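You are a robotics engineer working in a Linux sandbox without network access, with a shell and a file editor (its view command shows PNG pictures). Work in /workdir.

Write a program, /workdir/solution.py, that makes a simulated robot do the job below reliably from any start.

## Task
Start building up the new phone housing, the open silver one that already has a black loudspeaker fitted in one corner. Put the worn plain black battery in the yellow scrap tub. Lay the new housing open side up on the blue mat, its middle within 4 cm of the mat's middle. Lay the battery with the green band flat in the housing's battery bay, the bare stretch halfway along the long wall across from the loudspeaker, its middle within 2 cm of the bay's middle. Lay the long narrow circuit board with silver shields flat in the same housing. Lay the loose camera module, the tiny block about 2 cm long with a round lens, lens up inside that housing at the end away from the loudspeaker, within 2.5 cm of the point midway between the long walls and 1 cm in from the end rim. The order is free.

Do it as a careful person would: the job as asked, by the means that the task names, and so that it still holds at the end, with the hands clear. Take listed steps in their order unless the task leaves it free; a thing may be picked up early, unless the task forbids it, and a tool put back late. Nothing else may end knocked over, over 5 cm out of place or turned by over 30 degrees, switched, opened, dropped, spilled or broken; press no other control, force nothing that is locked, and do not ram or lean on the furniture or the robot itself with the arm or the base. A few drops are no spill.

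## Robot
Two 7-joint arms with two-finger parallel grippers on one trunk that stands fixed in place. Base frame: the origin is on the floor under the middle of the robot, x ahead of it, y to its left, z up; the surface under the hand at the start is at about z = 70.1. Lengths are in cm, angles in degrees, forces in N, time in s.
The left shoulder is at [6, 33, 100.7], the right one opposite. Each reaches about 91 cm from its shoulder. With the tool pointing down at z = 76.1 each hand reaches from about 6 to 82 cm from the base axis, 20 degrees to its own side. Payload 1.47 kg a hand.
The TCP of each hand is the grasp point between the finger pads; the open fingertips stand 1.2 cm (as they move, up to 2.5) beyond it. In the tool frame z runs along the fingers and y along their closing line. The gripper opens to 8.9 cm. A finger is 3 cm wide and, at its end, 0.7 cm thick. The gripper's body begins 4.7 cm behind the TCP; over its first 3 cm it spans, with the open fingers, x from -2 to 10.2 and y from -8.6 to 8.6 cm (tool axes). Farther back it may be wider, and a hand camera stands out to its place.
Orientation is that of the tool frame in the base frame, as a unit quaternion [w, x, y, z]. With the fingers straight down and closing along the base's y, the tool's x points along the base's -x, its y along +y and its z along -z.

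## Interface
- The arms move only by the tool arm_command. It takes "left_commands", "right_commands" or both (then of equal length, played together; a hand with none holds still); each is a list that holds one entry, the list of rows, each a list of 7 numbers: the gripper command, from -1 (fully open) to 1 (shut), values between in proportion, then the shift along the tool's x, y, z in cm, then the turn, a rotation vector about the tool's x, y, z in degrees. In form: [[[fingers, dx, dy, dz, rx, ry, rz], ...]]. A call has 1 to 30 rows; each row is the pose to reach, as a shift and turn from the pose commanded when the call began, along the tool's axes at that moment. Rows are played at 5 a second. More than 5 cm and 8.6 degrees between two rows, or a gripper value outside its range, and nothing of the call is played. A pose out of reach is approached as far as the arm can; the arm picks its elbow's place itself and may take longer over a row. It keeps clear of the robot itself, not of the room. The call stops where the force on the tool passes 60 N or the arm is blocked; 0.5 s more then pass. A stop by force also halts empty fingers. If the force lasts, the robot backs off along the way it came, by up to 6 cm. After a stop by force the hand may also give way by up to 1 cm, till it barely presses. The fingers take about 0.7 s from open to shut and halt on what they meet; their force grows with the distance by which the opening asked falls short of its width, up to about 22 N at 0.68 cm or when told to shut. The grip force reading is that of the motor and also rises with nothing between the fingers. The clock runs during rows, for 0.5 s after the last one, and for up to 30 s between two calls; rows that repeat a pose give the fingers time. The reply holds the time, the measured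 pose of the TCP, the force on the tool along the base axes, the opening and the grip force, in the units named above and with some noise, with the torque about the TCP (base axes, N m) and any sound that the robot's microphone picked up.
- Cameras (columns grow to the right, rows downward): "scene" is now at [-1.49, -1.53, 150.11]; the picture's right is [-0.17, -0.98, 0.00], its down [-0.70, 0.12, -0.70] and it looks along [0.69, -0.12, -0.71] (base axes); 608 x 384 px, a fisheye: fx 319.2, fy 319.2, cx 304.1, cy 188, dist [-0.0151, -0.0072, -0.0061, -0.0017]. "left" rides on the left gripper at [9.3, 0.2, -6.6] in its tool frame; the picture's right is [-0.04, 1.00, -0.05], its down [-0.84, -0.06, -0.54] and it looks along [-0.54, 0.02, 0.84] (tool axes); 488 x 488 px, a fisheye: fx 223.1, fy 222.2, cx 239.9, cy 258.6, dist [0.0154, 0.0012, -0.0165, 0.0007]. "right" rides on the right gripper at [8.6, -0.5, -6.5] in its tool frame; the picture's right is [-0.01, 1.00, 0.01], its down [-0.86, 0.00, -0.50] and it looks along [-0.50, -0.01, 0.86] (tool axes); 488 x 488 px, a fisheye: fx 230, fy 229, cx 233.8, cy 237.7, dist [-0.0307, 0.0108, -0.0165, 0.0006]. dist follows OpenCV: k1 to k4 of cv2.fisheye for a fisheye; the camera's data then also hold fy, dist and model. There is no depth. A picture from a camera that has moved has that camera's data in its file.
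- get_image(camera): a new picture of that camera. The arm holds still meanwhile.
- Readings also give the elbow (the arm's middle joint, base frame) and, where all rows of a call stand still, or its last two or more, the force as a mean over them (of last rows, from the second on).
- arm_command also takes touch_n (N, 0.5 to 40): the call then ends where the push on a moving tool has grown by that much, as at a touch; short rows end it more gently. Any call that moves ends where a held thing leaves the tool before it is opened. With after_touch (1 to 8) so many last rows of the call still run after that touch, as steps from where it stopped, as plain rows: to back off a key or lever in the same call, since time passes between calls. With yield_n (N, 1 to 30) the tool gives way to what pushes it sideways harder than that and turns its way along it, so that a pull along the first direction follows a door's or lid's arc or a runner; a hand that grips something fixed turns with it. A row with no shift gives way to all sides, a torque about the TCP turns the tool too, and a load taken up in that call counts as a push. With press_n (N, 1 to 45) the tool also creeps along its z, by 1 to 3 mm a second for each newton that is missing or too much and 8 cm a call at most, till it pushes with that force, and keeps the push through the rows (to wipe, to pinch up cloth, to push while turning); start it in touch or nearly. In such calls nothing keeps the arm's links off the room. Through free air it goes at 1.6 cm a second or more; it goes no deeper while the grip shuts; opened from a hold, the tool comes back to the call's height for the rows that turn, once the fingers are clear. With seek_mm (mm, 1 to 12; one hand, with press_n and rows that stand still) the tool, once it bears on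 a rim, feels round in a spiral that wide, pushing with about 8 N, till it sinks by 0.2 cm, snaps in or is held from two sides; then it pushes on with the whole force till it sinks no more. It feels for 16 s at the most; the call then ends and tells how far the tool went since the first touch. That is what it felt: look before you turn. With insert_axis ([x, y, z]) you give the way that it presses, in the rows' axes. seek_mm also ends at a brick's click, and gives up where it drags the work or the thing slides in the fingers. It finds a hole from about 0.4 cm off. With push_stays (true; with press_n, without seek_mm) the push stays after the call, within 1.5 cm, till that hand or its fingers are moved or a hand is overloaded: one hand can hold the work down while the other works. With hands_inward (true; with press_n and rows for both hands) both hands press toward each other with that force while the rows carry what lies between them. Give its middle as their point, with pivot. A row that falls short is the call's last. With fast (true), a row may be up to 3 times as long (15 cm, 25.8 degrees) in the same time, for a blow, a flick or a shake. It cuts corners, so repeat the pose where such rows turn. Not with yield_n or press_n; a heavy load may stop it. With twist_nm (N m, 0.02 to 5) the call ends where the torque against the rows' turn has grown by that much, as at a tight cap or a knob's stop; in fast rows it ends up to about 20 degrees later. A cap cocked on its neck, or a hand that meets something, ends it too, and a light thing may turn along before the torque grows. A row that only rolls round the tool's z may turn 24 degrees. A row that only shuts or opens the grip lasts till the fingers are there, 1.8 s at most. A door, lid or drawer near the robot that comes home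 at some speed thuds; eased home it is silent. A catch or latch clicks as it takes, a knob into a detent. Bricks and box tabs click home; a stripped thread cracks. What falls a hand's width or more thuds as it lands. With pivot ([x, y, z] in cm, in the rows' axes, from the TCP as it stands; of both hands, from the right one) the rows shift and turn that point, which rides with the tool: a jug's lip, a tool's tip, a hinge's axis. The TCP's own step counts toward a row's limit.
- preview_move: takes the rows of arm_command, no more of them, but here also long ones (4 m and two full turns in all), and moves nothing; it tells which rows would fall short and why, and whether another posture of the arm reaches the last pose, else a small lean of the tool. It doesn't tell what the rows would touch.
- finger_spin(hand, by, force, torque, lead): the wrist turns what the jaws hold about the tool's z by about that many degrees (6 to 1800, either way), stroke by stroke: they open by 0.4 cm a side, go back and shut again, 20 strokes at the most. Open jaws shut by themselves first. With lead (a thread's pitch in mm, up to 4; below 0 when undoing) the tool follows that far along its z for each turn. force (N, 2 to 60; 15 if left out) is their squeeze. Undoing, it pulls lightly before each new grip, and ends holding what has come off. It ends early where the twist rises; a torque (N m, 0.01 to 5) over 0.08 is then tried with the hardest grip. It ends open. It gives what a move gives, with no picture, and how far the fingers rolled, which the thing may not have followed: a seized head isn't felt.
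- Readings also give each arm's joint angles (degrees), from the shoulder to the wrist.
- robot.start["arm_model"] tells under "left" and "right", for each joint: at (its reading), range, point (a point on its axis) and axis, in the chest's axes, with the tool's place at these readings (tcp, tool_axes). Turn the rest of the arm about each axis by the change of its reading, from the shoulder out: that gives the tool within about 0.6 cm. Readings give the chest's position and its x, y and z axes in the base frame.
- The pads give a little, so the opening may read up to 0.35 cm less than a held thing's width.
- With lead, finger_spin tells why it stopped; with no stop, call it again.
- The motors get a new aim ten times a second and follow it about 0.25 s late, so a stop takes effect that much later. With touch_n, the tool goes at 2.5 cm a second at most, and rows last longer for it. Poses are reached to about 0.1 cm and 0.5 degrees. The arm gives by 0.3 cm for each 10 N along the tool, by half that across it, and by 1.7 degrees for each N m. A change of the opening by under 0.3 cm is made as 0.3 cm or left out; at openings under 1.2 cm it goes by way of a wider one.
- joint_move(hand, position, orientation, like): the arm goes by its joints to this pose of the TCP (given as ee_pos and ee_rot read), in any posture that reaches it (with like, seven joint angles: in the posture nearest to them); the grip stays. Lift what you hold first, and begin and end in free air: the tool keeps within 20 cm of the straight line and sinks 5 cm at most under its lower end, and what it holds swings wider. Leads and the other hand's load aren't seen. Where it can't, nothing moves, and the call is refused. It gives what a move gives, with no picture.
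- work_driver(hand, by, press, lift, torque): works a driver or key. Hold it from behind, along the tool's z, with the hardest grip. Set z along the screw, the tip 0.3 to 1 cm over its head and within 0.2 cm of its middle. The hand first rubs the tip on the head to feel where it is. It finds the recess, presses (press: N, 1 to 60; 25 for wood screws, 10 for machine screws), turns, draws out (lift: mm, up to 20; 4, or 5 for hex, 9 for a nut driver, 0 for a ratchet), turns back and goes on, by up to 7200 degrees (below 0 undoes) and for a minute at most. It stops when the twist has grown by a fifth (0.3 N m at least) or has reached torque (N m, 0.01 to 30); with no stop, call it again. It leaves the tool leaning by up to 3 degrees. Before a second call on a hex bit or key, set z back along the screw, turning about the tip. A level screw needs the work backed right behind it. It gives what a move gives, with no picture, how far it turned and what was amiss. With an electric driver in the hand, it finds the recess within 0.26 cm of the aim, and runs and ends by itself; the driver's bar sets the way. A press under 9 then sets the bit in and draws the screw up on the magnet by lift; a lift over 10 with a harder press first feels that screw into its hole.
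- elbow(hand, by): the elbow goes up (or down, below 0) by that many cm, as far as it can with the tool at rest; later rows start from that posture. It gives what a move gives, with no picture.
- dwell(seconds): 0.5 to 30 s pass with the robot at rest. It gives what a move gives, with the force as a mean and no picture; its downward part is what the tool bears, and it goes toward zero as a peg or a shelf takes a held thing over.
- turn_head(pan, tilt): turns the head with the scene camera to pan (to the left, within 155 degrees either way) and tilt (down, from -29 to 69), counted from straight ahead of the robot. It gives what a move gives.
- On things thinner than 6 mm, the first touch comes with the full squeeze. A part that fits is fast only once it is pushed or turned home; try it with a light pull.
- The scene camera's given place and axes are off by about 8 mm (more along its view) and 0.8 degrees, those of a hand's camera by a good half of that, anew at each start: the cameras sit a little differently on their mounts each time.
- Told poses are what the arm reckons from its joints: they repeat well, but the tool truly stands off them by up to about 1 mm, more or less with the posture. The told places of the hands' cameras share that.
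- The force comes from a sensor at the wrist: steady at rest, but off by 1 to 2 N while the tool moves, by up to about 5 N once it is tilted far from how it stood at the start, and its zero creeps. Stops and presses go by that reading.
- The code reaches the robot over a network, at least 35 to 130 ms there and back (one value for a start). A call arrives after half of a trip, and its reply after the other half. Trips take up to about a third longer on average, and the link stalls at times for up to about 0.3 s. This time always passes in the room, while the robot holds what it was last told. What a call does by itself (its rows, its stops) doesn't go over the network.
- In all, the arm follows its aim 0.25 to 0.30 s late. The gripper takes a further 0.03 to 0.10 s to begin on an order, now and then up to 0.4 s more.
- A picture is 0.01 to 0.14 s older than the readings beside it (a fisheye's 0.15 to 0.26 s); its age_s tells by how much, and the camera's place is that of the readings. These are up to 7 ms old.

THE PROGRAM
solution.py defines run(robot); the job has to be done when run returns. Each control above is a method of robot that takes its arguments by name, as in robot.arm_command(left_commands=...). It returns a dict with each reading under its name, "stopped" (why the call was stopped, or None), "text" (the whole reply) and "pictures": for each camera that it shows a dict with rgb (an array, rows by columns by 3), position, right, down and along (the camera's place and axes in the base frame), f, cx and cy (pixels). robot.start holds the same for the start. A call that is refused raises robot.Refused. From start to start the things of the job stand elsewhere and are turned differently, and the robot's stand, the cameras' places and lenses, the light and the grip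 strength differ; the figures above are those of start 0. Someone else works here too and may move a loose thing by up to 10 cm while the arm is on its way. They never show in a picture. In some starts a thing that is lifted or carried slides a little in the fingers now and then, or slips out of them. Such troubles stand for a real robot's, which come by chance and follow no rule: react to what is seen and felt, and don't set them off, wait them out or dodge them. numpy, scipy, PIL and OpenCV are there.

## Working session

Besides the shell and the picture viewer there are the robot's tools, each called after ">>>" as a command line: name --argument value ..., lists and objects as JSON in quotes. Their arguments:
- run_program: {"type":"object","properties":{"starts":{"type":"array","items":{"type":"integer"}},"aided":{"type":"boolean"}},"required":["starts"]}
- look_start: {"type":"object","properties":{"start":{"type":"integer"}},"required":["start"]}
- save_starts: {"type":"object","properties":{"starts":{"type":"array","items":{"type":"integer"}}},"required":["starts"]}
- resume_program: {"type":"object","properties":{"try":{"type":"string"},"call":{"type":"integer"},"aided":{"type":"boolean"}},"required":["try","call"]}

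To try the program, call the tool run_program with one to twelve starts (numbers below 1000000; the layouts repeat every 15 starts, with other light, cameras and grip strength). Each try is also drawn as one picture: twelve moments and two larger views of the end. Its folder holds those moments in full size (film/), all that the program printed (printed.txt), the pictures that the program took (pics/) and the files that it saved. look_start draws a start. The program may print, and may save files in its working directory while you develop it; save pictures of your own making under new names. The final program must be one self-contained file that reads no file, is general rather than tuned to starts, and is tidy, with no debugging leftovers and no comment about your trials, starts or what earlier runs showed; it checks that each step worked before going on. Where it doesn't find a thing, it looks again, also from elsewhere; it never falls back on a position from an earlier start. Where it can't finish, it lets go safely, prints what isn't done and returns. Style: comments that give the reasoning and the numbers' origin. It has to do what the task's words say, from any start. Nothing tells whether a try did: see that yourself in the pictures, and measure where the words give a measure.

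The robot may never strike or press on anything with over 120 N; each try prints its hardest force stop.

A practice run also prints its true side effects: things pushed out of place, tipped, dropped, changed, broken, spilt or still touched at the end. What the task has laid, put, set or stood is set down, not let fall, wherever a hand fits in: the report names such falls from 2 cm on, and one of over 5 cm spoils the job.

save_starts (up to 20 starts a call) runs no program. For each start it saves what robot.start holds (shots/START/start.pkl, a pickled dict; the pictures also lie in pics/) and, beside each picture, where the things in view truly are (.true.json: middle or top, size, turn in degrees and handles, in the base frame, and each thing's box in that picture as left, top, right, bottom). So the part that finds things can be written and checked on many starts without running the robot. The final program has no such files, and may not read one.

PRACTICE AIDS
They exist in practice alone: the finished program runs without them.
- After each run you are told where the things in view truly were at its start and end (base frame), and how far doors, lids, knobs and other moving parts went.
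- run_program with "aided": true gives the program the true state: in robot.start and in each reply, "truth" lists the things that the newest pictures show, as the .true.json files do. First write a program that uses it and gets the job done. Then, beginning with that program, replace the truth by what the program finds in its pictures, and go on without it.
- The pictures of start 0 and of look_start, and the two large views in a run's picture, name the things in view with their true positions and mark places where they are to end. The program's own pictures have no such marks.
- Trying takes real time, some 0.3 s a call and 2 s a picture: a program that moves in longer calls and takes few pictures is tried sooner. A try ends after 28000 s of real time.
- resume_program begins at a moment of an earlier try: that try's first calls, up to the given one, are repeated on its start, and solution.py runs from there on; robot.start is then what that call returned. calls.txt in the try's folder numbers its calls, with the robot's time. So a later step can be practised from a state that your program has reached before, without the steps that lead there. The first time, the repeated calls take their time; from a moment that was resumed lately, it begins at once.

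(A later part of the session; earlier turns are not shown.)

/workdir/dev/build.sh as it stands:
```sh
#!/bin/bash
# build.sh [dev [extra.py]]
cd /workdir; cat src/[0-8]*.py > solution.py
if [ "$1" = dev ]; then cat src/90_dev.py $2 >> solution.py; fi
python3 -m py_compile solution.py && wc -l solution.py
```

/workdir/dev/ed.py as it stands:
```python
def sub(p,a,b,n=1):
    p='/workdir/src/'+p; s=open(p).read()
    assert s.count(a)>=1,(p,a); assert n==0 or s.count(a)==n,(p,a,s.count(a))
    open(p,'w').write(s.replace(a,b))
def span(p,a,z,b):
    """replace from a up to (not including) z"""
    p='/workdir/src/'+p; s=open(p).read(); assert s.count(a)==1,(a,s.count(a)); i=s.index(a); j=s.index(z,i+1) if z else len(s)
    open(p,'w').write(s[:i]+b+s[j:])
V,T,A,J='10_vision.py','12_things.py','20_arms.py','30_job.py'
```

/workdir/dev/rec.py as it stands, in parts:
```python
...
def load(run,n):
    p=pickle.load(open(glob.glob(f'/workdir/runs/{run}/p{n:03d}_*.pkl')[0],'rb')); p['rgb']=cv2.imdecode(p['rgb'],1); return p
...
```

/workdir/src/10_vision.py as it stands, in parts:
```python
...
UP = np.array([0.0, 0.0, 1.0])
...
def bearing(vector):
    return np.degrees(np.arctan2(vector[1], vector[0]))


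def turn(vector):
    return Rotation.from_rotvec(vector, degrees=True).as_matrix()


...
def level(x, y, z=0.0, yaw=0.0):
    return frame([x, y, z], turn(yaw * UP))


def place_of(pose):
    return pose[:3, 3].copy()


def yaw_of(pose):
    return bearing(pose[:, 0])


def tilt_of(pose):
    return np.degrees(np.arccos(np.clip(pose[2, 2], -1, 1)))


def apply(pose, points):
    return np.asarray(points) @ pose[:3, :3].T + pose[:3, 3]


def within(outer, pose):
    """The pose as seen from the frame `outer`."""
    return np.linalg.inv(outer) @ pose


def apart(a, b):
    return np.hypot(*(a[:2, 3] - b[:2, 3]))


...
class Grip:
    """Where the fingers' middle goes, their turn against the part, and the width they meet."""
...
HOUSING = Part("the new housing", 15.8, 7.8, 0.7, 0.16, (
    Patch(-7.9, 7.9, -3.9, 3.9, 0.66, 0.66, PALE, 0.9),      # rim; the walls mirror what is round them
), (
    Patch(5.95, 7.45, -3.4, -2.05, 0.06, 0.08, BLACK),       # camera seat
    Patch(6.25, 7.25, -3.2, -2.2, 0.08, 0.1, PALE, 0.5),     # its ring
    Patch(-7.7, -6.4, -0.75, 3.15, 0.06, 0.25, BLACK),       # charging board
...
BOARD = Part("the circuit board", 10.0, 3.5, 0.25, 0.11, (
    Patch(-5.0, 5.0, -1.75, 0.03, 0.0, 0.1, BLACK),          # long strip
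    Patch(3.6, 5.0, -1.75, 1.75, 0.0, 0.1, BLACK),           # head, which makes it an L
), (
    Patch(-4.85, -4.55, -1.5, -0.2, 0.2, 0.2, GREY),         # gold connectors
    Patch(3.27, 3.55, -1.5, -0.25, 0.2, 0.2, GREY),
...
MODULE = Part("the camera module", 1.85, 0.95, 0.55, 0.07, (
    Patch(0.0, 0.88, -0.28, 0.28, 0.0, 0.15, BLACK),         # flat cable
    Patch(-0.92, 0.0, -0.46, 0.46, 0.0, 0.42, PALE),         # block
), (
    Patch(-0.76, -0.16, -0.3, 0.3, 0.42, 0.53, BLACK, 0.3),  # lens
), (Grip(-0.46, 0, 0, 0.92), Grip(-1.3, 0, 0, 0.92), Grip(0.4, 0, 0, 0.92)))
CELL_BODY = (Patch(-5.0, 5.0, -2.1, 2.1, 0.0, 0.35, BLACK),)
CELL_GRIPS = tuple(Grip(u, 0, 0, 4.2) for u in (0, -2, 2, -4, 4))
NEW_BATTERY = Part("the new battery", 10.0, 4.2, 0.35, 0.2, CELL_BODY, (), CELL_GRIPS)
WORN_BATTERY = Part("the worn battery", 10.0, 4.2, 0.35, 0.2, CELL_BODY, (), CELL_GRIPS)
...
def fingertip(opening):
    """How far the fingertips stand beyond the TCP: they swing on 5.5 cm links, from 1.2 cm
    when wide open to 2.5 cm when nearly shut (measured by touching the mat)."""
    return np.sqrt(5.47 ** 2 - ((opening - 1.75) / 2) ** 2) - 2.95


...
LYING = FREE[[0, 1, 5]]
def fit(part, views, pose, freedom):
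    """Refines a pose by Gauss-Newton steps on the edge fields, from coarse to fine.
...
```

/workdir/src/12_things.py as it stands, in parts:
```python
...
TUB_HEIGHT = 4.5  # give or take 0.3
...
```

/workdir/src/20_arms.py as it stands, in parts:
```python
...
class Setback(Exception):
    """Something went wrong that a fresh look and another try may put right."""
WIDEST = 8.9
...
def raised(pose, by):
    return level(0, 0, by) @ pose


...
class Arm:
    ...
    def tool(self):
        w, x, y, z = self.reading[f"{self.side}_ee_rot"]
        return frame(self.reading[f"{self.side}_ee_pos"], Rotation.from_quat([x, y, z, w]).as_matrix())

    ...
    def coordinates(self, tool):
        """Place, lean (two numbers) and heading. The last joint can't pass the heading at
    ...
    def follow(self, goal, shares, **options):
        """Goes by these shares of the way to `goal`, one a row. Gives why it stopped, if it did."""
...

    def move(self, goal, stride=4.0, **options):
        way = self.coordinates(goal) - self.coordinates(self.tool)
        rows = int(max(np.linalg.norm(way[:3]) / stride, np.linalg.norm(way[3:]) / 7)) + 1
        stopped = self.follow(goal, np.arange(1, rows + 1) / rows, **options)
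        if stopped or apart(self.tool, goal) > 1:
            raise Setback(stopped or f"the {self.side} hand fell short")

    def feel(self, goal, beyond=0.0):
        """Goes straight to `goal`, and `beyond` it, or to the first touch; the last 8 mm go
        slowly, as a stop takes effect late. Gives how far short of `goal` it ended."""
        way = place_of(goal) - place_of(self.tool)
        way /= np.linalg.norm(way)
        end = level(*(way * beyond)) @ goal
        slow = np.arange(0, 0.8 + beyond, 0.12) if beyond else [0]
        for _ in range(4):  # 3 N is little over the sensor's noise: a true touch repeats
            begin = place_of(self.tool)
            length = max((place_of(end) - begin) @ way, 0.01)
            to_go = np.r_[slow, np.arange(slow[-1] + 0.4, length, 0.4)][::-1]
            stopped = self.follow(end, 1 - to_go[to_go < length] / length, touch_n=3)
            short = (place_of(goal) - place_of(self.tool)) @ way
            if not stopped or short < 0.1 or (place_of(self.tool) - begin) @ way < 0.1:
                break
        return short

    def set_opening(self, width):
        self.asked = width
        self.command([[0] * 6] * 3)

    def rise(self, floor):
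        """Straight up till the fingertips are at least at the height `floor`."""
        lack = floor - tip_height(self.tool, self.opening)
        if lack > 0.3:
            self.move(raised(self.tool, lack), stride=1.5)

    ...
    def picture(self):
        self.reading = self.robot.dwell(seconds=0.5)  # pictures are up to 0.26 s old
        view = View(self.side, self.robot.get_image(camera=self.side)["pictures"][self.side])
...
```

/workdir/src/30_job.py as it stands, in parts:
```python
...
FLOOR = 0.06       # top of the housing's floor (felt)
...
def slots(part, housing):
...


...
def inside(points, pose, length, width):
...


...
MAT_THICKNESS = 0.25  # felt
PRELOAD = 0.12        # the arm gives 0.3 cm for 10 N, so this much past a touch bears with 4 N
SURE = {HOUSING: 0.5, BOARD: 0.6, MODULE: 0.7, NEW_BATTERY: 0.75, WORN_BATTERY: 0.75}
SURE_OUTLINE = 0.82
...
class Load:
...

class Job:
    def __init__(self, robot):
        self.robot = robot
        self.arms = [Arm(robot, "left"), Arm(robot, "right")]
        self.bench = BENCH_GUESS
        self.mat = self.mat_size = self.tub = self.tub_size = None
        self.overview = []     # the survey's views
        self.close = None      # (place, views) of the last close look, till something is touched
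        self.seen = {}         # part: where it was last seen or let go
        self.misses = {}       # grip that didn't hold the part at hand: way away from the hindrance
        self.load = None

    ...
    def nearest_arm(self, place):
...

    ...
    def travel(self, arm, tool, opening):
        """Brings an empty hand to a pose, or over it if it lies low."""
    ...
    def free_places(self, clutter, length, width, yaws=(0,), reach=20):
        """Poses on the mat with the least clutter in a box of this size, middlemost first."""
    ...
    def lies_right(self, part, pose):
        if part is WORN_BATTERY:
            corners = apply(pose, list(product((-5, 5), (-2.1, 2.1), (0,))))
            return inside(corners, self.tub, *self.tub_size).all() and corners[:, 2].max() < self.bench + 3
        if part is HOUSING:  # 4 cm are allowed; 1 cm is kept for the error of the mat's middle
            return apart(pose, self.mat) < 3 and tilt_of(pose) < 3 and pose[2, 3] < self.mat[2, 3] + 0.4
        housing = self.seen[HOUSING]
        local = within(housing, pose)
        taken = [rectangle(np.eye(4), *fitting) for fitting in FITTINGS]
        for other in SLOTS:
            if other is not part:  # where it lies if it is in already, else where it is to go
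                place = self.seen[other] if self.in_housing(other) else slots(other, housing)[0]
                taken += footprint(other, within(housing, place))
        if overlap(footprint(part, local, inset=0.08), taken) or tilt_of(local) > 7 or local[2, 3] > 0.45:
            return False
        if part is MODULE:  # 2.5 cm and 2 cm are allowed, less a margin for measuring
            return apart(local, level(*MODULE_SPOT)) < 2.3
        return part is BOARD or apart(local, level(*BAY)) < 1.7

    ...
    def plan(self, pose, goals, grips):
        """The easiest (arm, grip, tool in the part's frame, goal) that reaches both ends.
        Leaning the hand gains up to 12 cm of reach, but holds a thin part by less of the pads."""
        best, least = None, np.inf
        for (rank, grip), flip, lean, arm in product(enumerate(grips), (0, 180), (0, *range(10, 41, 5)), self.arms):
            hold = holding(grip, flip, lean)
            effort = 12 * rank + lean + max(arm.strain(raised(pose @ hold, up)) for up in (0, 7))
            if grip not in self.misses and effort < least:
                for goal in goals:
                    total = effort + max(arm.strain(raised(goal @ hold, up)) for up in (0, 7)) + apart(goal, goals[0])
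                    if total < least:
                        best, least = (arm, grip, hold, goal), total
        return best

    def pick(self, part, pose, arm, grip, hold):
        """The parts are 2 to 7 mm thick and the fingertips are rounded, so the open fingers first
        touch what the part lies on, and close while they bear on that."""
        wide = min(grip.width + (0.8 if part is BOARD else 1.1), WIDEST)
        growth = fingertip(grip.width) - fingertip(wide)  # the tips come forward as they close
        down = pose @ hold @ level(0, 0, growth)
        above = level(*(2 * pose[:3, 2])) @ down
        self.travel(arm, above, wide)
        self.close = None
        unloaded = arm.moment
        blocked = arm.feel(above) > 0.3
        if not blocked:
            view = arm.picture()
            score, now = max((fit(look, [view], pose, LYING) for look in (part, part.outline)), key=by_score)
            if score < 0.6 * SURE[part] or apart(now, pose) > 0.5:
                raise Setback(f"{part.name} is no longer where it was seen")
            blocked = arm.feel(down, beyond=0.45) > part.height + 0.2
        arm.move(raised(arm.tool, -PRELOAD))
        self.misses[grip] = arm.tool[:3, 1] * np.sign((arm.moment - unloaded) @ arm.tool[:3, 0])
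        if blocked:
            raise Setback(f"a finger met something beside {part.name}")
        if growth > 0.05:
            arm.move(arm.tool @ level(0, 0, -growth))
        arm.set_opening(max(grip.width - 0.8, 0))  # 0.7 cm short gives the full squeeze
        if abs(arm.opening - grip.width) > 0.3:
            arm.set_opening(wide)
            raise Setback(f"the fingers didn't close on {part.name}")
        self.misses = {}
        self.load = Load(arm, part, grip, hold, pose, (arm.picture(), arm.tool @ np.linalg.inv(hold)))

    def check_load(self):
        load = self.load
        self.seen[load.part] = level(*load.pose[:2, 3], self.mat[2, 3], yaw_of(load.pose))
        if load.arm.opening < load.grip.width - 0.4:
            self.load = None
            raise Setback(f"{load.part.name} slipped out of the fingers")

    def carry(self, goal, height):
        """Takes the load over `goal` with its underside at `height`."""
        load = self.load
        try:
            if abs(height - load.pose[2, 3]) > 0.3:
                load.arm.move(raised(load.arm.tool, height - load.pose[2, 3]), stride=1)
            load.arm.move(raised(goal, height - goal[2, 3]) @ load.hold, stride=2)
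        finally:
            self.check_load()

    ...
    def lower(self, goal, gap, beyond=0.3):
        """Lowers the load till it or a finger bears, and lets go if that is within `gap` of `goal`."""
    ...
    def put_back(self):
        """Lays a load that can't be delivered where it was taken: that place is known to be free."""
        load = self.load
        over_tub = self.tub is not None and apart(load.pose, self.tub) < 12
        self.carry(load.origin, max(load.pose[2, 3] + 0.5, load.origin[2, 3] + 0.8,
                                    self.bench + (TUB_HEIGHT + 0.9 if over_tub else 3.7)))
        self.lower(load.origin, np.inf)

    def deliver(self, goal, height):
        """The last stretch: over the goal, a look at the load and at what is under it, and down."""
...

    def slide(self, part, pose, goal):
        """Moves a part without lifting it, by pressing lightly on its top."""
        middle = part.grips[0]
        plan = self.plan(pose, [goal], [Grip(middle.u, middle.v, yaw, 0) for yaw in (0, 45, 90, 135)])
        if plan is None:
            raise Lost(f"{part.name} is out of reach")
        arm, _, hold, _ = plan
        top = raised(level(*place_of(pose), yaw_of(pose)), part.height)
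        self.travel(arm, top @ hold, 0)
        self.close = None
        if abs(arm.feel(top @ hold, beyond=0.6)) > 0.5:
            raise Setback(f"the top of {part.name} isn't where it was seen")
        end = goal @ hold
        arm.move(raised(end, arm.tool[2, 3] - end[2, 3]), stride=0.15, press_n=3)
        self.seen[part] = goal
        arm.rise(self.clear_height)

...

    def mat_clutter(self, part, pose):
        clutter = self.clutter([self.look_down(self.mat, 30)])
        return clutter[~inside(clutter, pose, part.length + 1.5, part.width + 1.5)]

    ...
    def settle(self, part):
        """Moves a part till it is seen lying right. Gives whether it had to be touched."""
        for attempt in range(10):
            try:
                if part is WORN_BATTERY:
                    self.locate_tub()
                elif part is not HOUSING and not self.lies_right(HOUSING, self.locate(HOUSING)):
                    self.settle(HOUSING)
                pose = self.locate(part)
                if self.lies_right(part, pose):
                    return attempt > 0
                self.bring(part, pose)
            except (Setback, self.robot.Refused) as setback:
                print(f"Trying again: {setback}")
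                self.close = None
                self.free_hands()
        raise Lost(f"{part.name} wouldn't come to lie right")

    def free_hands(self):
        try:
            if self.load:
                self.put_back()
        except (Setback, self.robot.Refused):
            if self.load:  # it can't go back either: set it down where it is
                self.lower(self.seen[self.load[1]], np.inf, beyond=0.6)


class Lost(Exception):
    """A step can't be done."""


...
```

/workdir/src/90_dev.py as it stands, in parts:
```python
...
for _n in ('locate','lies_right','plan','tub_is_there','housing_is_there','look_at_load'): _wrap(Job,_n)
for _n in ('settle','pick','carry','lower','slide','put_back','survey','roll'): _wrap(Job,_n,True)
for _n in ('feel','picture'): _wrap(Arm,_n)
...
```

View /workdir/view/a.png

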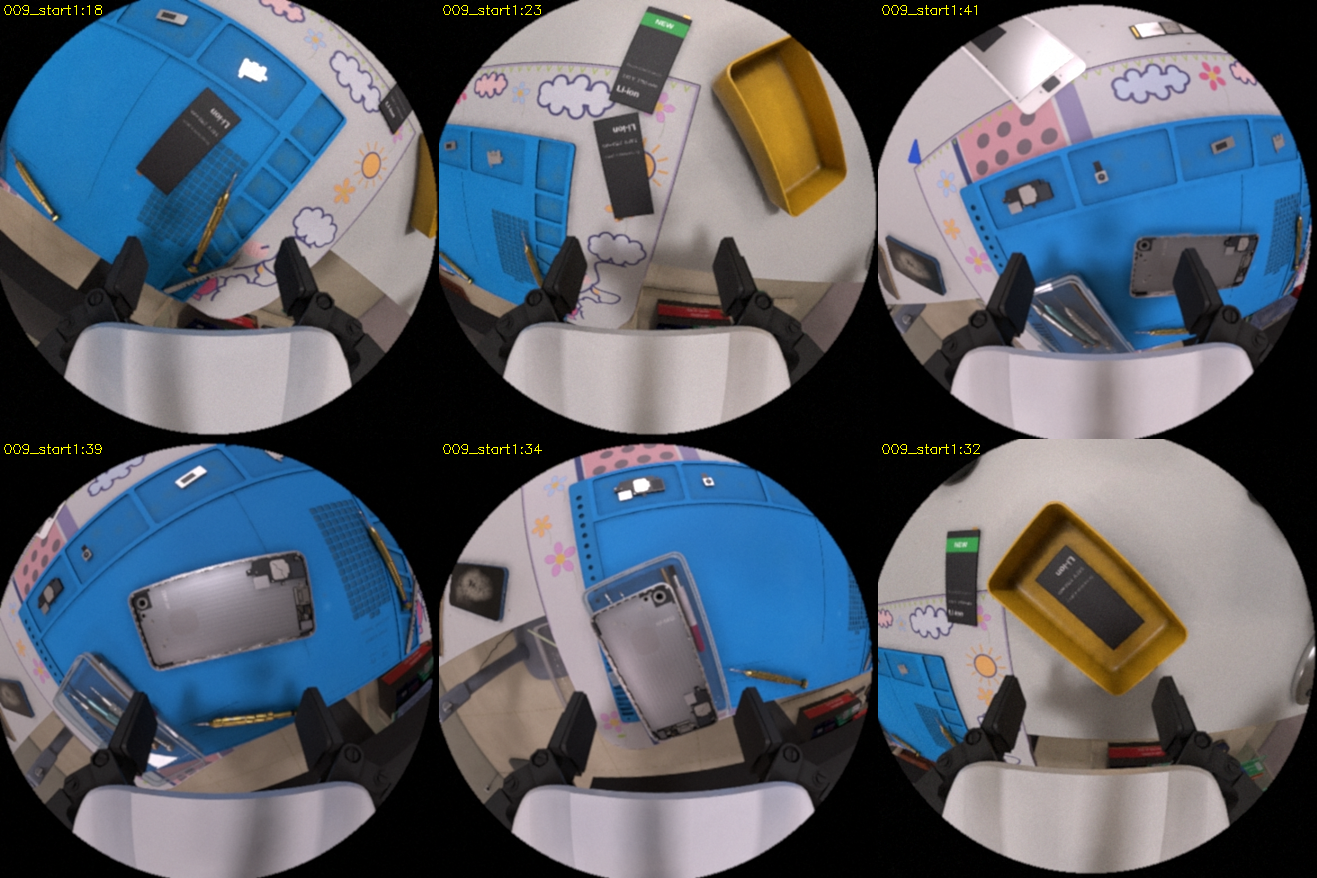

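```bash
cd /workdir/dev && cp -r ../src ../src_v013 && cat > e14.py <<'EOF'
from ed import *
span(A,'    def move(self, goal, stride','    def feel(','''    def move(self, goal, stride=4.0, **options):
        opening = self.opening
        for _ in range(3):
            way = self.coordinates(goal) - self.coordinates(self.tool)
            rows = int(max(np.linalg.norm(way[:3]) / stride, np.linalg.norm(way[3:]) / 7)) + 1
            stopped = self.follow(goal, np.arange(1, rows + 1) / rows, **options)
            # Fingers that come off the ground can be taken for a lost load; the opening tells.
            if "left the tool" not in str(stopped) or self.opening < opening - 0.3:
                break
        if stopped or apart(self.tool, goal) > 1:
            raise Setback(stopped or f"the {self.side} hand fell short")

''')
sub(V,'for u in (0, -2, 2, -4, 4))','for u in (0, -2.8, 2.8, -4.3, 4.3))')
sub(J,'PRELOAD = 0.12        # the arm gives 0.3 cm for 10 N, so this much past a touch bears with 4 N\n','')
sub(J,'''        self.misses = {}       # grip that didn't hold the part at hand: way away from the hindrance
''','''        self.trouble = None
''')
sub(J,'''class Job:
''','''class Trouble:
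    """What has been tried on a part where it lies now, and what was felt there."""

    def __init__(self, part, pose):
        self.part, self.pose = part, pose
        self.tried = set()
        self.away = np.zeros(3)  # from what kept a finger up

    def concerns(self, part, pose):
        return part is self.part and apart(pose, self.pose) < 0.8 and abs(within(self.pose, pose)[1, 0]) < 0.17


class Job:
''')
sub(J,'tilt_of(local) > 7 or','tilt_of(local) > 12 or')
sub(J,'if grip not in self.misses and effort < least:','if effort < least:')
span(J,'    def pick(self','    def check_load','''    def pick(self, part, pose, arm, grip, hold):
        """The parts are 2 to 7 mm thick and the fingertips are rounded, so the open fingers first
        touch what the part lies on, and close while they bear on that."""
        wide = min(grip.width + (0.8 if part is BOARD else 1.1), WIDEST)
        growth = fingertip(grip.width) - fingertip(wide)  # the tips come forward as they close
        down = pose @ hold @ level(0, 0, growth)
        above = level(*(2 * pose[:3, 2])) @ down
        self.travel(arm, above, wide)
        self.close = None
        unloaded = arm.moment
        blocked = arm.feel(above) > 0.3
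        if not blocked:
            view = arm.picture()
            score, now = max((fit(look, [view], pose, LYING) for look in (part, part.outline)), key=by_score)
            if score < 0.6 * SURE[part] or apart(now, pose) > 0.5:
                raise Setback(f"{part.name} is no longer where it was seen")
            blocked = arm.feel(down, beyond=0.45) > part.height + 0.25
        # The arm gives, so that 5 mm past the touch bear with about 10 N; thick parts need less.
        arm.move(raised(arm.tool, -0.25 if blocked else max(part.height - 0.8, -0.5)))
        self.trouble.tried.add(grip)
        self.trouble.away += arm.tool[:3, 1] * ((arm.moment - unloaded) @ arm.tool[:3, 0])
        if blocked:
            raise Setback(f"a finger met something beside {part.name}")
        if growth > 0.1:
            arm.move(arm.tool @ level(0, 0, -growth))
        arm.set_opening(max(grip.width - 0.8, 0))  # 0.7 cm short gives the full squeeze
        if abs(arm.opening - grip.width) > 0.3:
            arm.set_opening(wide)
            raise Setback(f"the fingers didn't close on {part.name}")
        self.load = Load(arm, part, grip, hold, pose, (arm.picture(), arm.tool @ np.linalg.inv(hold)))

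''')
span(J,'    def carry(self','        load = self.load','''    def carrying_height(self, pose, goal):
        """Carried low, a part that slips comes to no harm: just over the 3 cm of the tool case
        and the small pots, and over the tub's rim only where it comes near that."""
        way = np.linspace(place_of(pose), place_of(goal), 30)
        by_tub = self.tub is not None and inside(way, self.tub, *np.add(self.tub_size, 12)).any()
        return max(self.bench + (TUB_HEIGHT + 0.9 if by_tub else 3.7), goal[2, 3] + 0.8)

    def carry(self, goal, height):
        """Takes the load over `goal` with its underside at `height`."""
''')
span(J,'        over_tub = self.tub is not None and apart(load.pose','        self.lower(load.origin','''        self.carry(load.origin, self.carrying_height(load.pose, load.origin))
''')
span(J,'    def slide(self','    def mat_clutter','''    def slide(self, part, pose, goal, end=0):
        """Moves a part without lifting it. The shut fingers bear lightly on its top, or on the
        ground beyond one of its ends (1 or -1)."""
        self.trouble.tried.add(end)
        u, v = end * (part.length / 2 + 1.8) or part.grips[0].u, part.grips[0].v
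        start = level(*apply(pose, [u, v, 0 if end else part.height]), yaw_of(pose))
        finish = level(*apply(goal, [u, v, 0])[:2], start[2, 3], yaw_of(goal))
        plan = self.plan(start, [finish], [Grip(0, 0, yaw, 0) for yaw in (0, 90, 45, 135)])
        if plan is None:
            raise Setback(f"{part.name} is out of reach")
        arm, _, hold, _ = plan
        self.travel(arm, start @ hold, 0)
        self.close = None
        short = arm.feel(start @ hold, beyond=0.8)
        if abs(short) > 0.7:
            raise Setback(f"{part.name} doesn't lie as it was seen")
        self.seen[part] = goal
        arm.move(raised(finish @ hold, short), stride=0.15, press_n=3, touch_n=12)
        arm.rise(self.clear_height)

    def dislodge(self, part, pose):
        """Slides a part that can't be gripped away from what hinders it, or else into reach."""
        trouble = self.trouble
        ends = [end for end in (0, 1, -1) if end not in trouble.tried]
        if not ends:
            self.trouble = None
            raise Setback(f"{part.name} doesn't budge")
        away = trouble.away if trouble.away.any() else self.nearest_arm(pose).shoulder - place_of(pose)
        way = turn(bearing(away) * UP) @ [2.5, 0, 0] - 4.5 * ends[0] * pose[:3, 0]
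        self.slide(part, pose, level(*way[:2]) @ pose, ends[0])

    def bring(self, part, pose):
        """One move of a part toward its place: straight there if it can be, else by way of the mat."""
        if not (self.trouble and self.trouble.concerns(part, pose)):
            self.trouble = Trouble(part, pose)
        tried = self.trouble.tried
        if tilt_of(pose) < 10:  # it may be 5 degrees off, and a slanted hand would miss a flat part
            pose = level(*place_of(pose), yaw_of(pose))
        clutter = self.mat_clutter(part, pose) if part in (HOUSING, MODULE) else None
        if part is WORN_BATTERY:
            goals = [self.tub @ level(0, 0, 0.15, yaw) for yaw in (0, 180)]
        elif part is HOUSING:  # along the mat, both hands reach it whichever way a part points
            goals = self.free_places(clutter, 17, 11, (90, 75, 105), reach=2)
        else:
            goals = slots(part, self.seen[HOUSING])
            slot = min(goals, key=lambda goal: abs(yaw_of(within(goal, pose))))
            reach = 2.5 if tried else 0 if part is MODULE else 1.2
            if 0 not in tried and apart(pose, slot) < reach and abs(yaw_of(within(slot, pose))) < 10 * reach:
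                return self.slide(part, pose, slot)
        direct = self.plan(pose, goals, [grip for grip in part.grips[:3] if grip not in tried])
        if direct:
            *taking, goal = direct
            height = self.carrying_height(goal, pose)
            way = place_of(goal) - place_of(pose)
            lane = level(*(place_of(pose) + way / 2), bearing(way)), np.linalg.norm(way) + 2, 5
            if part is MODULE and np.sum(inside(clutter, *lane) & ~inside(clutter, self.seen[HOUSING], 17.5, 9.5)) < 8:
                height = self.mat[2, 3] + FLOOR + 1.1  # from higher up it might tumble over
            self.pick(part, pose, *taking)
            return self.deliver(goal, height)
        grips = [grip for grip in part.grips if grip not in tried]
        places = grips and self.free_places(self.mat_clutter(part, pose), part.length + 2, part.width + 5,
                                            (0, 90, 180, 270))
        staged = self.plan(pose, places[:60], grips)
        if staged:
            *taking, goal = staged
            self.pick(part, pose, *taking)
            self.carry(goal, self.carrying_height(goal, pose))
            return self.lower(goal, 1.0)
        return self.dislodge(part, pose)

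''')
sub(J,'for attempt in range(10):','for attempt in range(20):')
span(J,'    def free_hands','class Lost','''    def free_hands(self):
        with suppress(Setback, self.robot.Refused):
            if self.load:
                self.put_back()
        with suppress(Setback, self.robot.Refused):
            if self.load:  # it can't go back either: set it down where it is
                self.lower(self.seen[self.load.part], np.inf, beyond=0.6)


''')
sub('90_dev.py',"'put_back','survey','roll')","'put_back','survey','dislodge')")
EOF
python3 e14.py && cd .. && dev/build.sh dev
cat > dev/lg.sh <<'EOF'
#!/bin/bash
# lg.sh run_dir_prefix [pattern] [width]
for d in /workdir/runs/$1; do echo "== $(basename $d)"; sed 's/ el \[.*//' $d/log.txt | grep "${2:-PRINT\|Traceback\|Error\|> slide\|survey\|put_back\|leant}" | cut -c1-${3:-150}; done
EOF
chmod +x dev/lg.sh
```

```text
1428 solution.py
```

>>> run_program --starts '[0,5,8,12]' --aided true

```text
start 0: the program ran to its end; ended at 84 s after 48 calls; force stops 0; side effects: none; picture: runs/014_start0/film.png
truly, at the start (base frame, cm): worn phone battery middle [57.0, 2.7, 70.5], turned 107.0 degrees; scrap tub top [87.9, -29.2, 70.5], turned -76.0 degrees; new phone housing middle [46.5, 32.6, 73.5], turned -79.0 degrees; blue silicone mat middle [53.7, 14.6, 70.3], turned -87.0 degrees; new phone battery middle [83.0, -17.5, 70.2], turned -79.0 degrees; new housing battery bay top [45.6, 33.7, 73.3], turned -79.0 degrees; logic board middle [79.4, 20.0, 70.2], turned 125.0 degrees; camera module middle [65.5, 23.1, 70.6], turned 130.0 degrees; new housing bracket seat top [53.1, 34.2, 73.3], turned -79.0 degrees; tool case lid middle [47.7, 32.0, 73.0], turned to -0.0 degrees (shut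 0.0, open 178.0); bamboo probe stick middle [51.5, 29.6, 70.8], turned 101.0 degrees; small red and white brush middle [51.7, 28.9, 70.9], turned 99.0 degrees; faceted silver screwdriver middle [48.6, 31.0, 71.1], turned -75.0 degrees; clear tool case middle [47.7, 32.1, 71.4], turned -81.0 degrees; cracked loudspeaker middle [41.7, 29.3, 73.4], turned -79.0 degrees; new loudspeaker middle [64.7, 30.4, 70.5], turned 3.0 degrees
truly, at the end (base frame, cm): worn phone battery middle [57.0, 2.7, 70.5], turned 107.0 degrees; scrap tub top [87.9, -29.2, 70.5], turned -76.0 degrees; new phone housing middle [46.5, 32.6, 73.5], turned -79.0 degrees; blue silicone mat middle [53.7, 14.6, 70.3], turned -87.0 degrees; new phone battery middle [83.0, -17.5, 70.2], turned -79.0 degrees; new housing battery bay top [45.6, 33.7, 73.3], turned -79.0 degrees; logic board middle [79.4, 20.0, 70.2], turned 125.0 degrees; camera module middle [65.5, 23.1, 70.6], turned 130.0 degrees; new housing bracket seat top [53.1, 34.2, 73.3], turned -79.0 degrees; new charging board middle [39.4, 32.3, 73.5], turned -79.0 degrees; cracked loudspeaker middle [41.7, 29.3, 73.4], turned -79.0 degrees; tool case lid middle [47.7, 32.0, 73.0], turned to -0.0 degrees (shut 0.0, open 178.0); teal driver swivel cap middle [43.7, 30.9, 71.1], turned to -0.0 degrees (shut 0.0, open 360.0); faceted driver swivel cap middle [42.6, 29.4, 71.1], turned to 0.0 degrees (shut 0.0, open 360.0); clear tool case middle [47.7, 32.1, 71.4], turned -81.0 degrees; faceted silver screwdriver middle [48.6, 31.0, 71.1], turned -75.0 degrees
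truly, parts that move: tool case lid turns from 0 (shut) to 178 (open) degrees: -0 at the start, -0 to -0 on the way, -0 at the end; blue ringed driver swivel cap turns from 0 (shut) to 360 (open) degrees: 0 at the start, 0 to 0 on the way, 0 at the end; tweezer leg turns from 0 (shut) to 3 (open) degrees: -0 at the start, -0 to -0 on the way, -0 at the end; faceted driver swivel cap turns from 0 (shut) to 360 (open) degrees: 0 at the start, 0 to 0 on the way, 0 at the end; black ringed driver swivel cap turns from 0 (shut) to 360 (open) degrees: -0 at the start, -0 to -0 on the way, -0 at the end; clear drawer slides from -42 (shut) to 130 (open) mm: 0 at the start, 0 to 0 on the way, 0 at the end; teal driver swivel cap turns from 0 (shut) to 360 (open) degrees: -0 at the start, -0 to -0 on the way, -0 at the end
Stopping: the right hand fell short
Not done: putting the worn battery in the scrap tub (not begun)
Not done: laying the new housing on the mat (not begun)
Not done: laying the camera module in the housing (not begun)
Not done: laying the circuit board in the housing (not begun)
Not done: laying the new battery in its bay (not begun)

start 5: the program ran to its end; ended at 383 s after 248 calls; force stops 0; side effects: none; picture: runs/014_start5/film.png
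truly, at the start (base frame, cm): worn phone battery middle [54.0, -6.8, 71.7], turned -91.0 degrees; scrap tub top [65.2, -37.7, 71.7], turned -100.0 degrees; new phone housing middle [45.5, 22.1, 74.7], turned -83.0 degrees; blue silicone mat middle [51.4, 5.5, 71.5], turned -95.0 degrees; new phone battery middle [76.8, -0.7, 71.4], turned -78.0 degrees; new housing battery bay top [44.7, 23.3, 74.5], turned -83.0 degrees; logic board middle [80.6, 5.0, 71.4], turned 74.0 degrees; new housing bracket seat top [52.2, 23.4, 74.5], turned -83.0 degrees; brass screwdriver with a blue ring middle [48.1, -12.7, 72.2], turned -81.0 degrees; blue ringed driver swivel cap middle [42.0, -13.7, 72.2], turned to 0.0 degrees (shut 0.0, open 360.0); tweezer leg middle [40.1, -15.1, 72.1], turned to -0.0 degrees (shut 0.0, open 3.0); tool case lid middle [46.7, 21.5, 74.2], turned to -0.0 degrees (shut 0.0, open 178.0); curved tweezers middle [41.0, -15.2, 71.8], turned -28.0 degrees; cracked loudspeaker middle [40.5, 19.1, 74.6], turned -83.0 degrees; new charging board middle [38.4, 22.2, 74.6], turned -83.0 degrees; faceted silver screwdriver middle [47.6, 20.4, 72.3], turned -78.0 degrees
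truly, at the end (base frame, cm): worn phone battery middle [65.3, -37.7, 71.8], turned -100.0 degrees; scrap tub top [65.2, -37.7, 71.7], turned -100.0 degrees; new phone housing middle [51.2, 5.5, 71.9], turned -19.0 degrees; blue silicone mat middle [51.4, 5.5, 71.5], turned -95.0 degrees; new phone battery middle [49.7, 4.9, 71.8], turned -19.0 degrees; new housing battery bay top [49.8, 5.4, 71.6], turned -19.0 degrees; logic board middle [53.3, 7.2, 71.9], turned -19.0 degrees; camera module middle [52.8, 10.3, 71.9], turned 70.0 degrees; new housing bracket seat top [53.1, 12.1, 71.6], turned -19.0 degrees; ribbed driver swivel cap middle [43.0, 21.9, 72.4], turned to -0.0 degrees (shut 0.0, open 360.0); tool case lid middle [46.7, 21.5, 74.2], turned to -0.0 degrees (shut 0.0, open 178.0); teal driver swivel cap middle [42.6, 20.5, 72.3], turned to -0.0 degrees (shut 0.0, open 360.0); faceted driver swivel cap middle [41.5, 19.0, 72.3], turned to -0.0 degrees (shut 0.0, open 360.0); ribbed silver screwdriver middle [49.0, 23.7, 72.4], turned -73.0 degrees; pale green cable tie middle [47.0, 32.9, 68.5], turned 134.0 degrees; clear tool case middle [46.7, 21.5, 72.6], turned -84.0 degrees
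truly, parts that move: blue ringed driver swivel cap turns from 0 (shut) to 360 (open) degrees: 0 at the start, 0 to 0 on the way, 0 at the end; tweezer leg turns from 0 (shut) to 3 (open) degrees: -0 at the start, -0 to -0 on the way, -0 at the end; tool case lid turns from 0 (shut) to 178 (open) degrees: -0 at the start, -0 to -0 on the way, -0 at the end; black ringed driver swivel cap turns from 0 (shut) to 360 (open) degrees: -0 at the start, -0 to -0 on the way, -0 at the end; faceted driver swivel cap turns from 0 (shut) to 360 (open) degrees: 0 at the start, 0 to 0 on the way, -0 at the end; clear drawer slides from -42 (shut) to 130 (open) mm: 0 at the start, 0 to 0 on the way, 0 at the end; teal driver swivel cap turns from 0 (shut) to 360 (open) degrees: -0 at the start, -0 to -0 on the way, -0 at the end; ribbed driver swivel cap turns from 0 (shut) to 360 (open) degrees: -0 at the start, -0 to -0 on the way, -0 at the end
Done: all five parts were seen in their places.

start 8: the program ran to its end; ended at 620 s after 395 calls; force stops 0; side effects: none; picture: runs/014_start8/film.png
truly, at the start (base frame, cm): worn phone battery middle [44.2, 1.9, 71.4], turned 91.0 degrees; scrap tub top [63.8, -28.8, 71.4], turned -44.0 degrees; new phone housing middle [36.8, 30.1, 74.3], turned -84.0 degrees; blue silicone mat middle [41.4, 14.4, 71.2], turned -90.0 degrees; new phone battery middle [85.7, -7.3, 71.1], turned -63.0 degrees; new housing battery bay top [36.1, 31.3, 74.0], turned -84.0 degrees; logic board middle [64.1, -1.9, 71.1], turned 54.0 degrees; camera module middle [53.4, 22.7, 71.5], turned 114.0 degrees; new housing bracket seat top [43.5, 31.2, 74.0], turned -84.0 degrees; brass screwdriver with a blue ring middle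 [39.7, -4.0, 71.9], turned -76.0 degrees; tool case lid middle [38.0, 29.5, 73.8], turned to -0.0 degrees (shut 0.0, open 178.0); cable bracket middle [53.3, 1.6, 71.3], turned -77.0 degrees; blue ringed driver swivel cap middle [33.7, -5.5, 71.9], turned to 0.0 degrees (shut 0.0, open 360.0); tweezer leg middle [31.9, -7.1, 71.8], turned to -0.0 degrees (shut 0.0, open 3.0); bamboo probe stick middle [41.5, 26.6, 71.6], turned 96.0 degrees; small red and white brush middle [41.7, 25.9, 71.8], turned 95.0 degrees
truly, at the end (base frame, cm): worn phone battery middle [63.8, -28.8, 71.5], turned 136.0 degrees; scrap tub top [63.8, -28.7, 71.4], turned -44.0 degrees; new phone housing middle [41.8, 14.5, 71.6], turned -16.0 degrees; blue silicone mat middle [41.4, 14.4, 71.2], turned -90.0 degrees; new phone battery middle [40.3, 14.0, 71.5], turned -16.0 degrees; new housing battery bay top [40.4, 14.3, 71.3], turned -16.0 degrees; logic board middle [43.6, 16.4, 71.6], turned -16.0 degrees; camera module middle [43.2, 19.3, 71.6], turned 74.0 degrees; new housing bracket seat top [43.3, 21.2, 71.3], turned -16.0 degrees; tool case lid middle [38.0, 29.6, 73.8], turned to -0.0 degrees (shut 0.0, open 178.0); ribbed driver swivel cap middle [34.3, 30.1, 71.9], turned to -0.1 degrees (shut 0.0, open 360.0); ribbed silver screwdriver middle [40.3, 31.8, 71.9], turned -75.0 degrees; teal screwdriver middle [39.9, 30.4, 71.9], turned -75.0 degrees; clear tool case middle [38.0, 29.7, 72.2], turned -85.0 degrees; faceted silver screwdriver middle [38.8, 28.4, 71.9], turned -79.0 degrees; small red and white brush middle [41.7, 26.0, 71.8], turned 95.0 degrees
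truly, parts that move: tool case lid turns from 0 (shut) to 178 (open) degrees: -0 at the start, -0 to -0 on the way, -0 at the end; blue ringed driver swivel cap turns from 0 (shut) to 360 (open) degrees: 0 at the start, 0 to 0 on the way, 0 at the end; tweezer leg turns from 0 (shut) to 3 (open) degrees: -0 at the start, -0 to -0 on the way, -0 at the end; faceted driver swivel cap turns from 0 (shut) to 360 (open) degrees: -0 at the start, -0 to -0 on the way, 0 at the end; black ringed driver swivel cap turns from 0 (shut) to 360 (open) degrees: -0 at the start, -0 to -0 on the way, -0 at the end; extractor rotor turns from 0 (shut) to 360 (open) degrees: -0 at the start, -0 to -0 on the way, -0 at the end; clear drawer slides from -42 (shut) to 130 (open) mm: 0 at the start, 0 to 0 on the way, 0 at the end; teal driver swivel cap turns from 0 (shut) to 360 (open) degrees: -0.1 at the start, -0.1 to -0.1 on the way, -0.1 at the end
Trying again: the new housing slipped out of the fingers
Not done: laying the circuit board in the housing (the circuit board isn't to be found)
Not done: laying the new battery in its bay (the new battery isn't to be found)

start 12: the program ran to its end; ended at 947 s after 542 calls; force stops 0; side effects: scrap tub was pushed out of place; scrap tub is still touched; picture: runs/014_start12/film.png
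truly, at the start (base frame, cm): worn phone battery middle [54.1, -9.3, 71.6], turned 104.0 degrees; scrap tub top [58.8, -33.9, 71.6], turned 80.0 degrees; new phone housing middle [48.1, 19.6, 74.6], turned -88.0 degrees; blue silicone mat middle [52.3, 3.2, 71.5], turned -97.0 degrees; new phone battery middle [66.0, -26.4, 71.4], turned -94.0 degrees; new housing battery bay top [47.5, 20.9, 74.4], turned -88.0 degrees; logic board middle [82.3, 2.5, 71.3], turned 97.0 degrees; camera module middle [65.6, 9.4, 71.8], turned 88.0 degrees; new housing bracket seat top [54.9, 20.3, 74.4], turned -88.0 degrees; yellow scrap tub middle [58.8, -33.9, 73.6], turned 80.0 degrees; brass screwdriver with a blue ring middle [48.2, -14.8, 72.2], turned -83.0 degrees; blue ringed driver swivel cap middle [42.0, -15.5, 72.2], turned to 0.0 degrees (shut 0.0, open 360.0); tweezer leg middle [40.1, -16.9, 72.0], turned to -0.0 degrees (shut 0.0, open 3.0); curved tweezers middle [41.0, -17.0, 71.7], turned -31.0 degrees; cable bracket middle [62.4, -11.1, 71.6], turned -85.0 degrees; cracked loudspeaker middle [42.9, 17.1, 74.5], turned -88.0 degrees
truly, at the end (base frame, cm): worn phone battery middle [30.5, -38.0, 99.8], turned 89.0 degrees; scrap tub top [32.0, -37.9, 99.7], turned 89.0 degrees; new phone housing middle [52.9, 3.2, 71.8], turned -21.0 degrees; blue silicone mat middle [52.4, 3.2, 71.5], turned -97.0 degrees; new phone battery middle [66.0, -26.4, 71.4], turned -94.0 degrees; new housing battery bay top [51.5, 3.1, 71.6], turned -21.0 degrees; logic board middle [54.8, 4.8, 71.9], turned -20.0 degrees; camera module middle [54.7, 7.8, 71.9], turned 69.0 degrees; new housing bracket seat top [55.0, 9.7, 71.6], turned -21.0 degrees; yellow scrap tub middle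 [32.0, -37.9, 101.7], turned 89.0 degrees; ribbed driver swivel cap middle [45.6, 19.7, 72.3], turned to -0.0 degrees (shut 0.0, open 360.0); tweezer leg middle [40.1, -16.9, 72.0], turned to -0.0 degrees (shut 0.0, open 3.0); curved tweezers middle [41.0, -17.0, 71.7], turned -31.0 degrees; tool case lid middle [49.2, 18.9, 74.1], turned to -0.0 degrees (shut 0.0, open 178.0); teal driver swivel cap middle [45.1, 18.4, 72.3], turned to -0.0 degrees (shut 0.0, open 360.0); faceted driver swivel cap middle [43.8, 17.0, 72.2], turned to 0.0 degrees (shut 0.0, open 360.0)
truly, parts that move: blue ringed driver swivel cap turns from 0 (shut) to 360 (open) degrees: 0 at the start, 0 to 0 on the way, -0 at the end; tweezer leg turns from 0 (shut) to 3 (open) degrees: -0 at the start, -0 to -0 on the way, -0 at the end; tool case lid turns from 0 (shut) to 178 (open) degrees: -0 at the start, -0 to -0 on the way, -0 at the end; faceted driver swivel cap turns from 0 (shut) to 360 (open) degrees: 0 at the start, 0 to 0 on the way, 0 at the end; black ringed driver swivel cap turns from 0 (shut) to 360 (open) degrees: -0 at the start, -0.1 to -0 on the way, -0.1 at the end; desk lamp switch slides from 0 (shut) to 2 (open) mm: -0 at the start, -0 to -0 on the way, -0 at the end; extractor rotor turns from 0 (shut) to 360 (open) degrees: -0 at the start, -0 to -0 on the way, -0 at the end; clear drawer slides from -42 (shut) to 130 (open) mm: 0 at the start, 0 to 0 on the way, 0 at the end
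Trying again: the circuit board slipped out of the fingers
Trying again: the fingers didn't close on the circuit board
Not done: putting the worn battery in the scrap tub (the yellow tub isn't to be found)
Not done: laying the new battery in its bay (the new battery isn't to be found)
```

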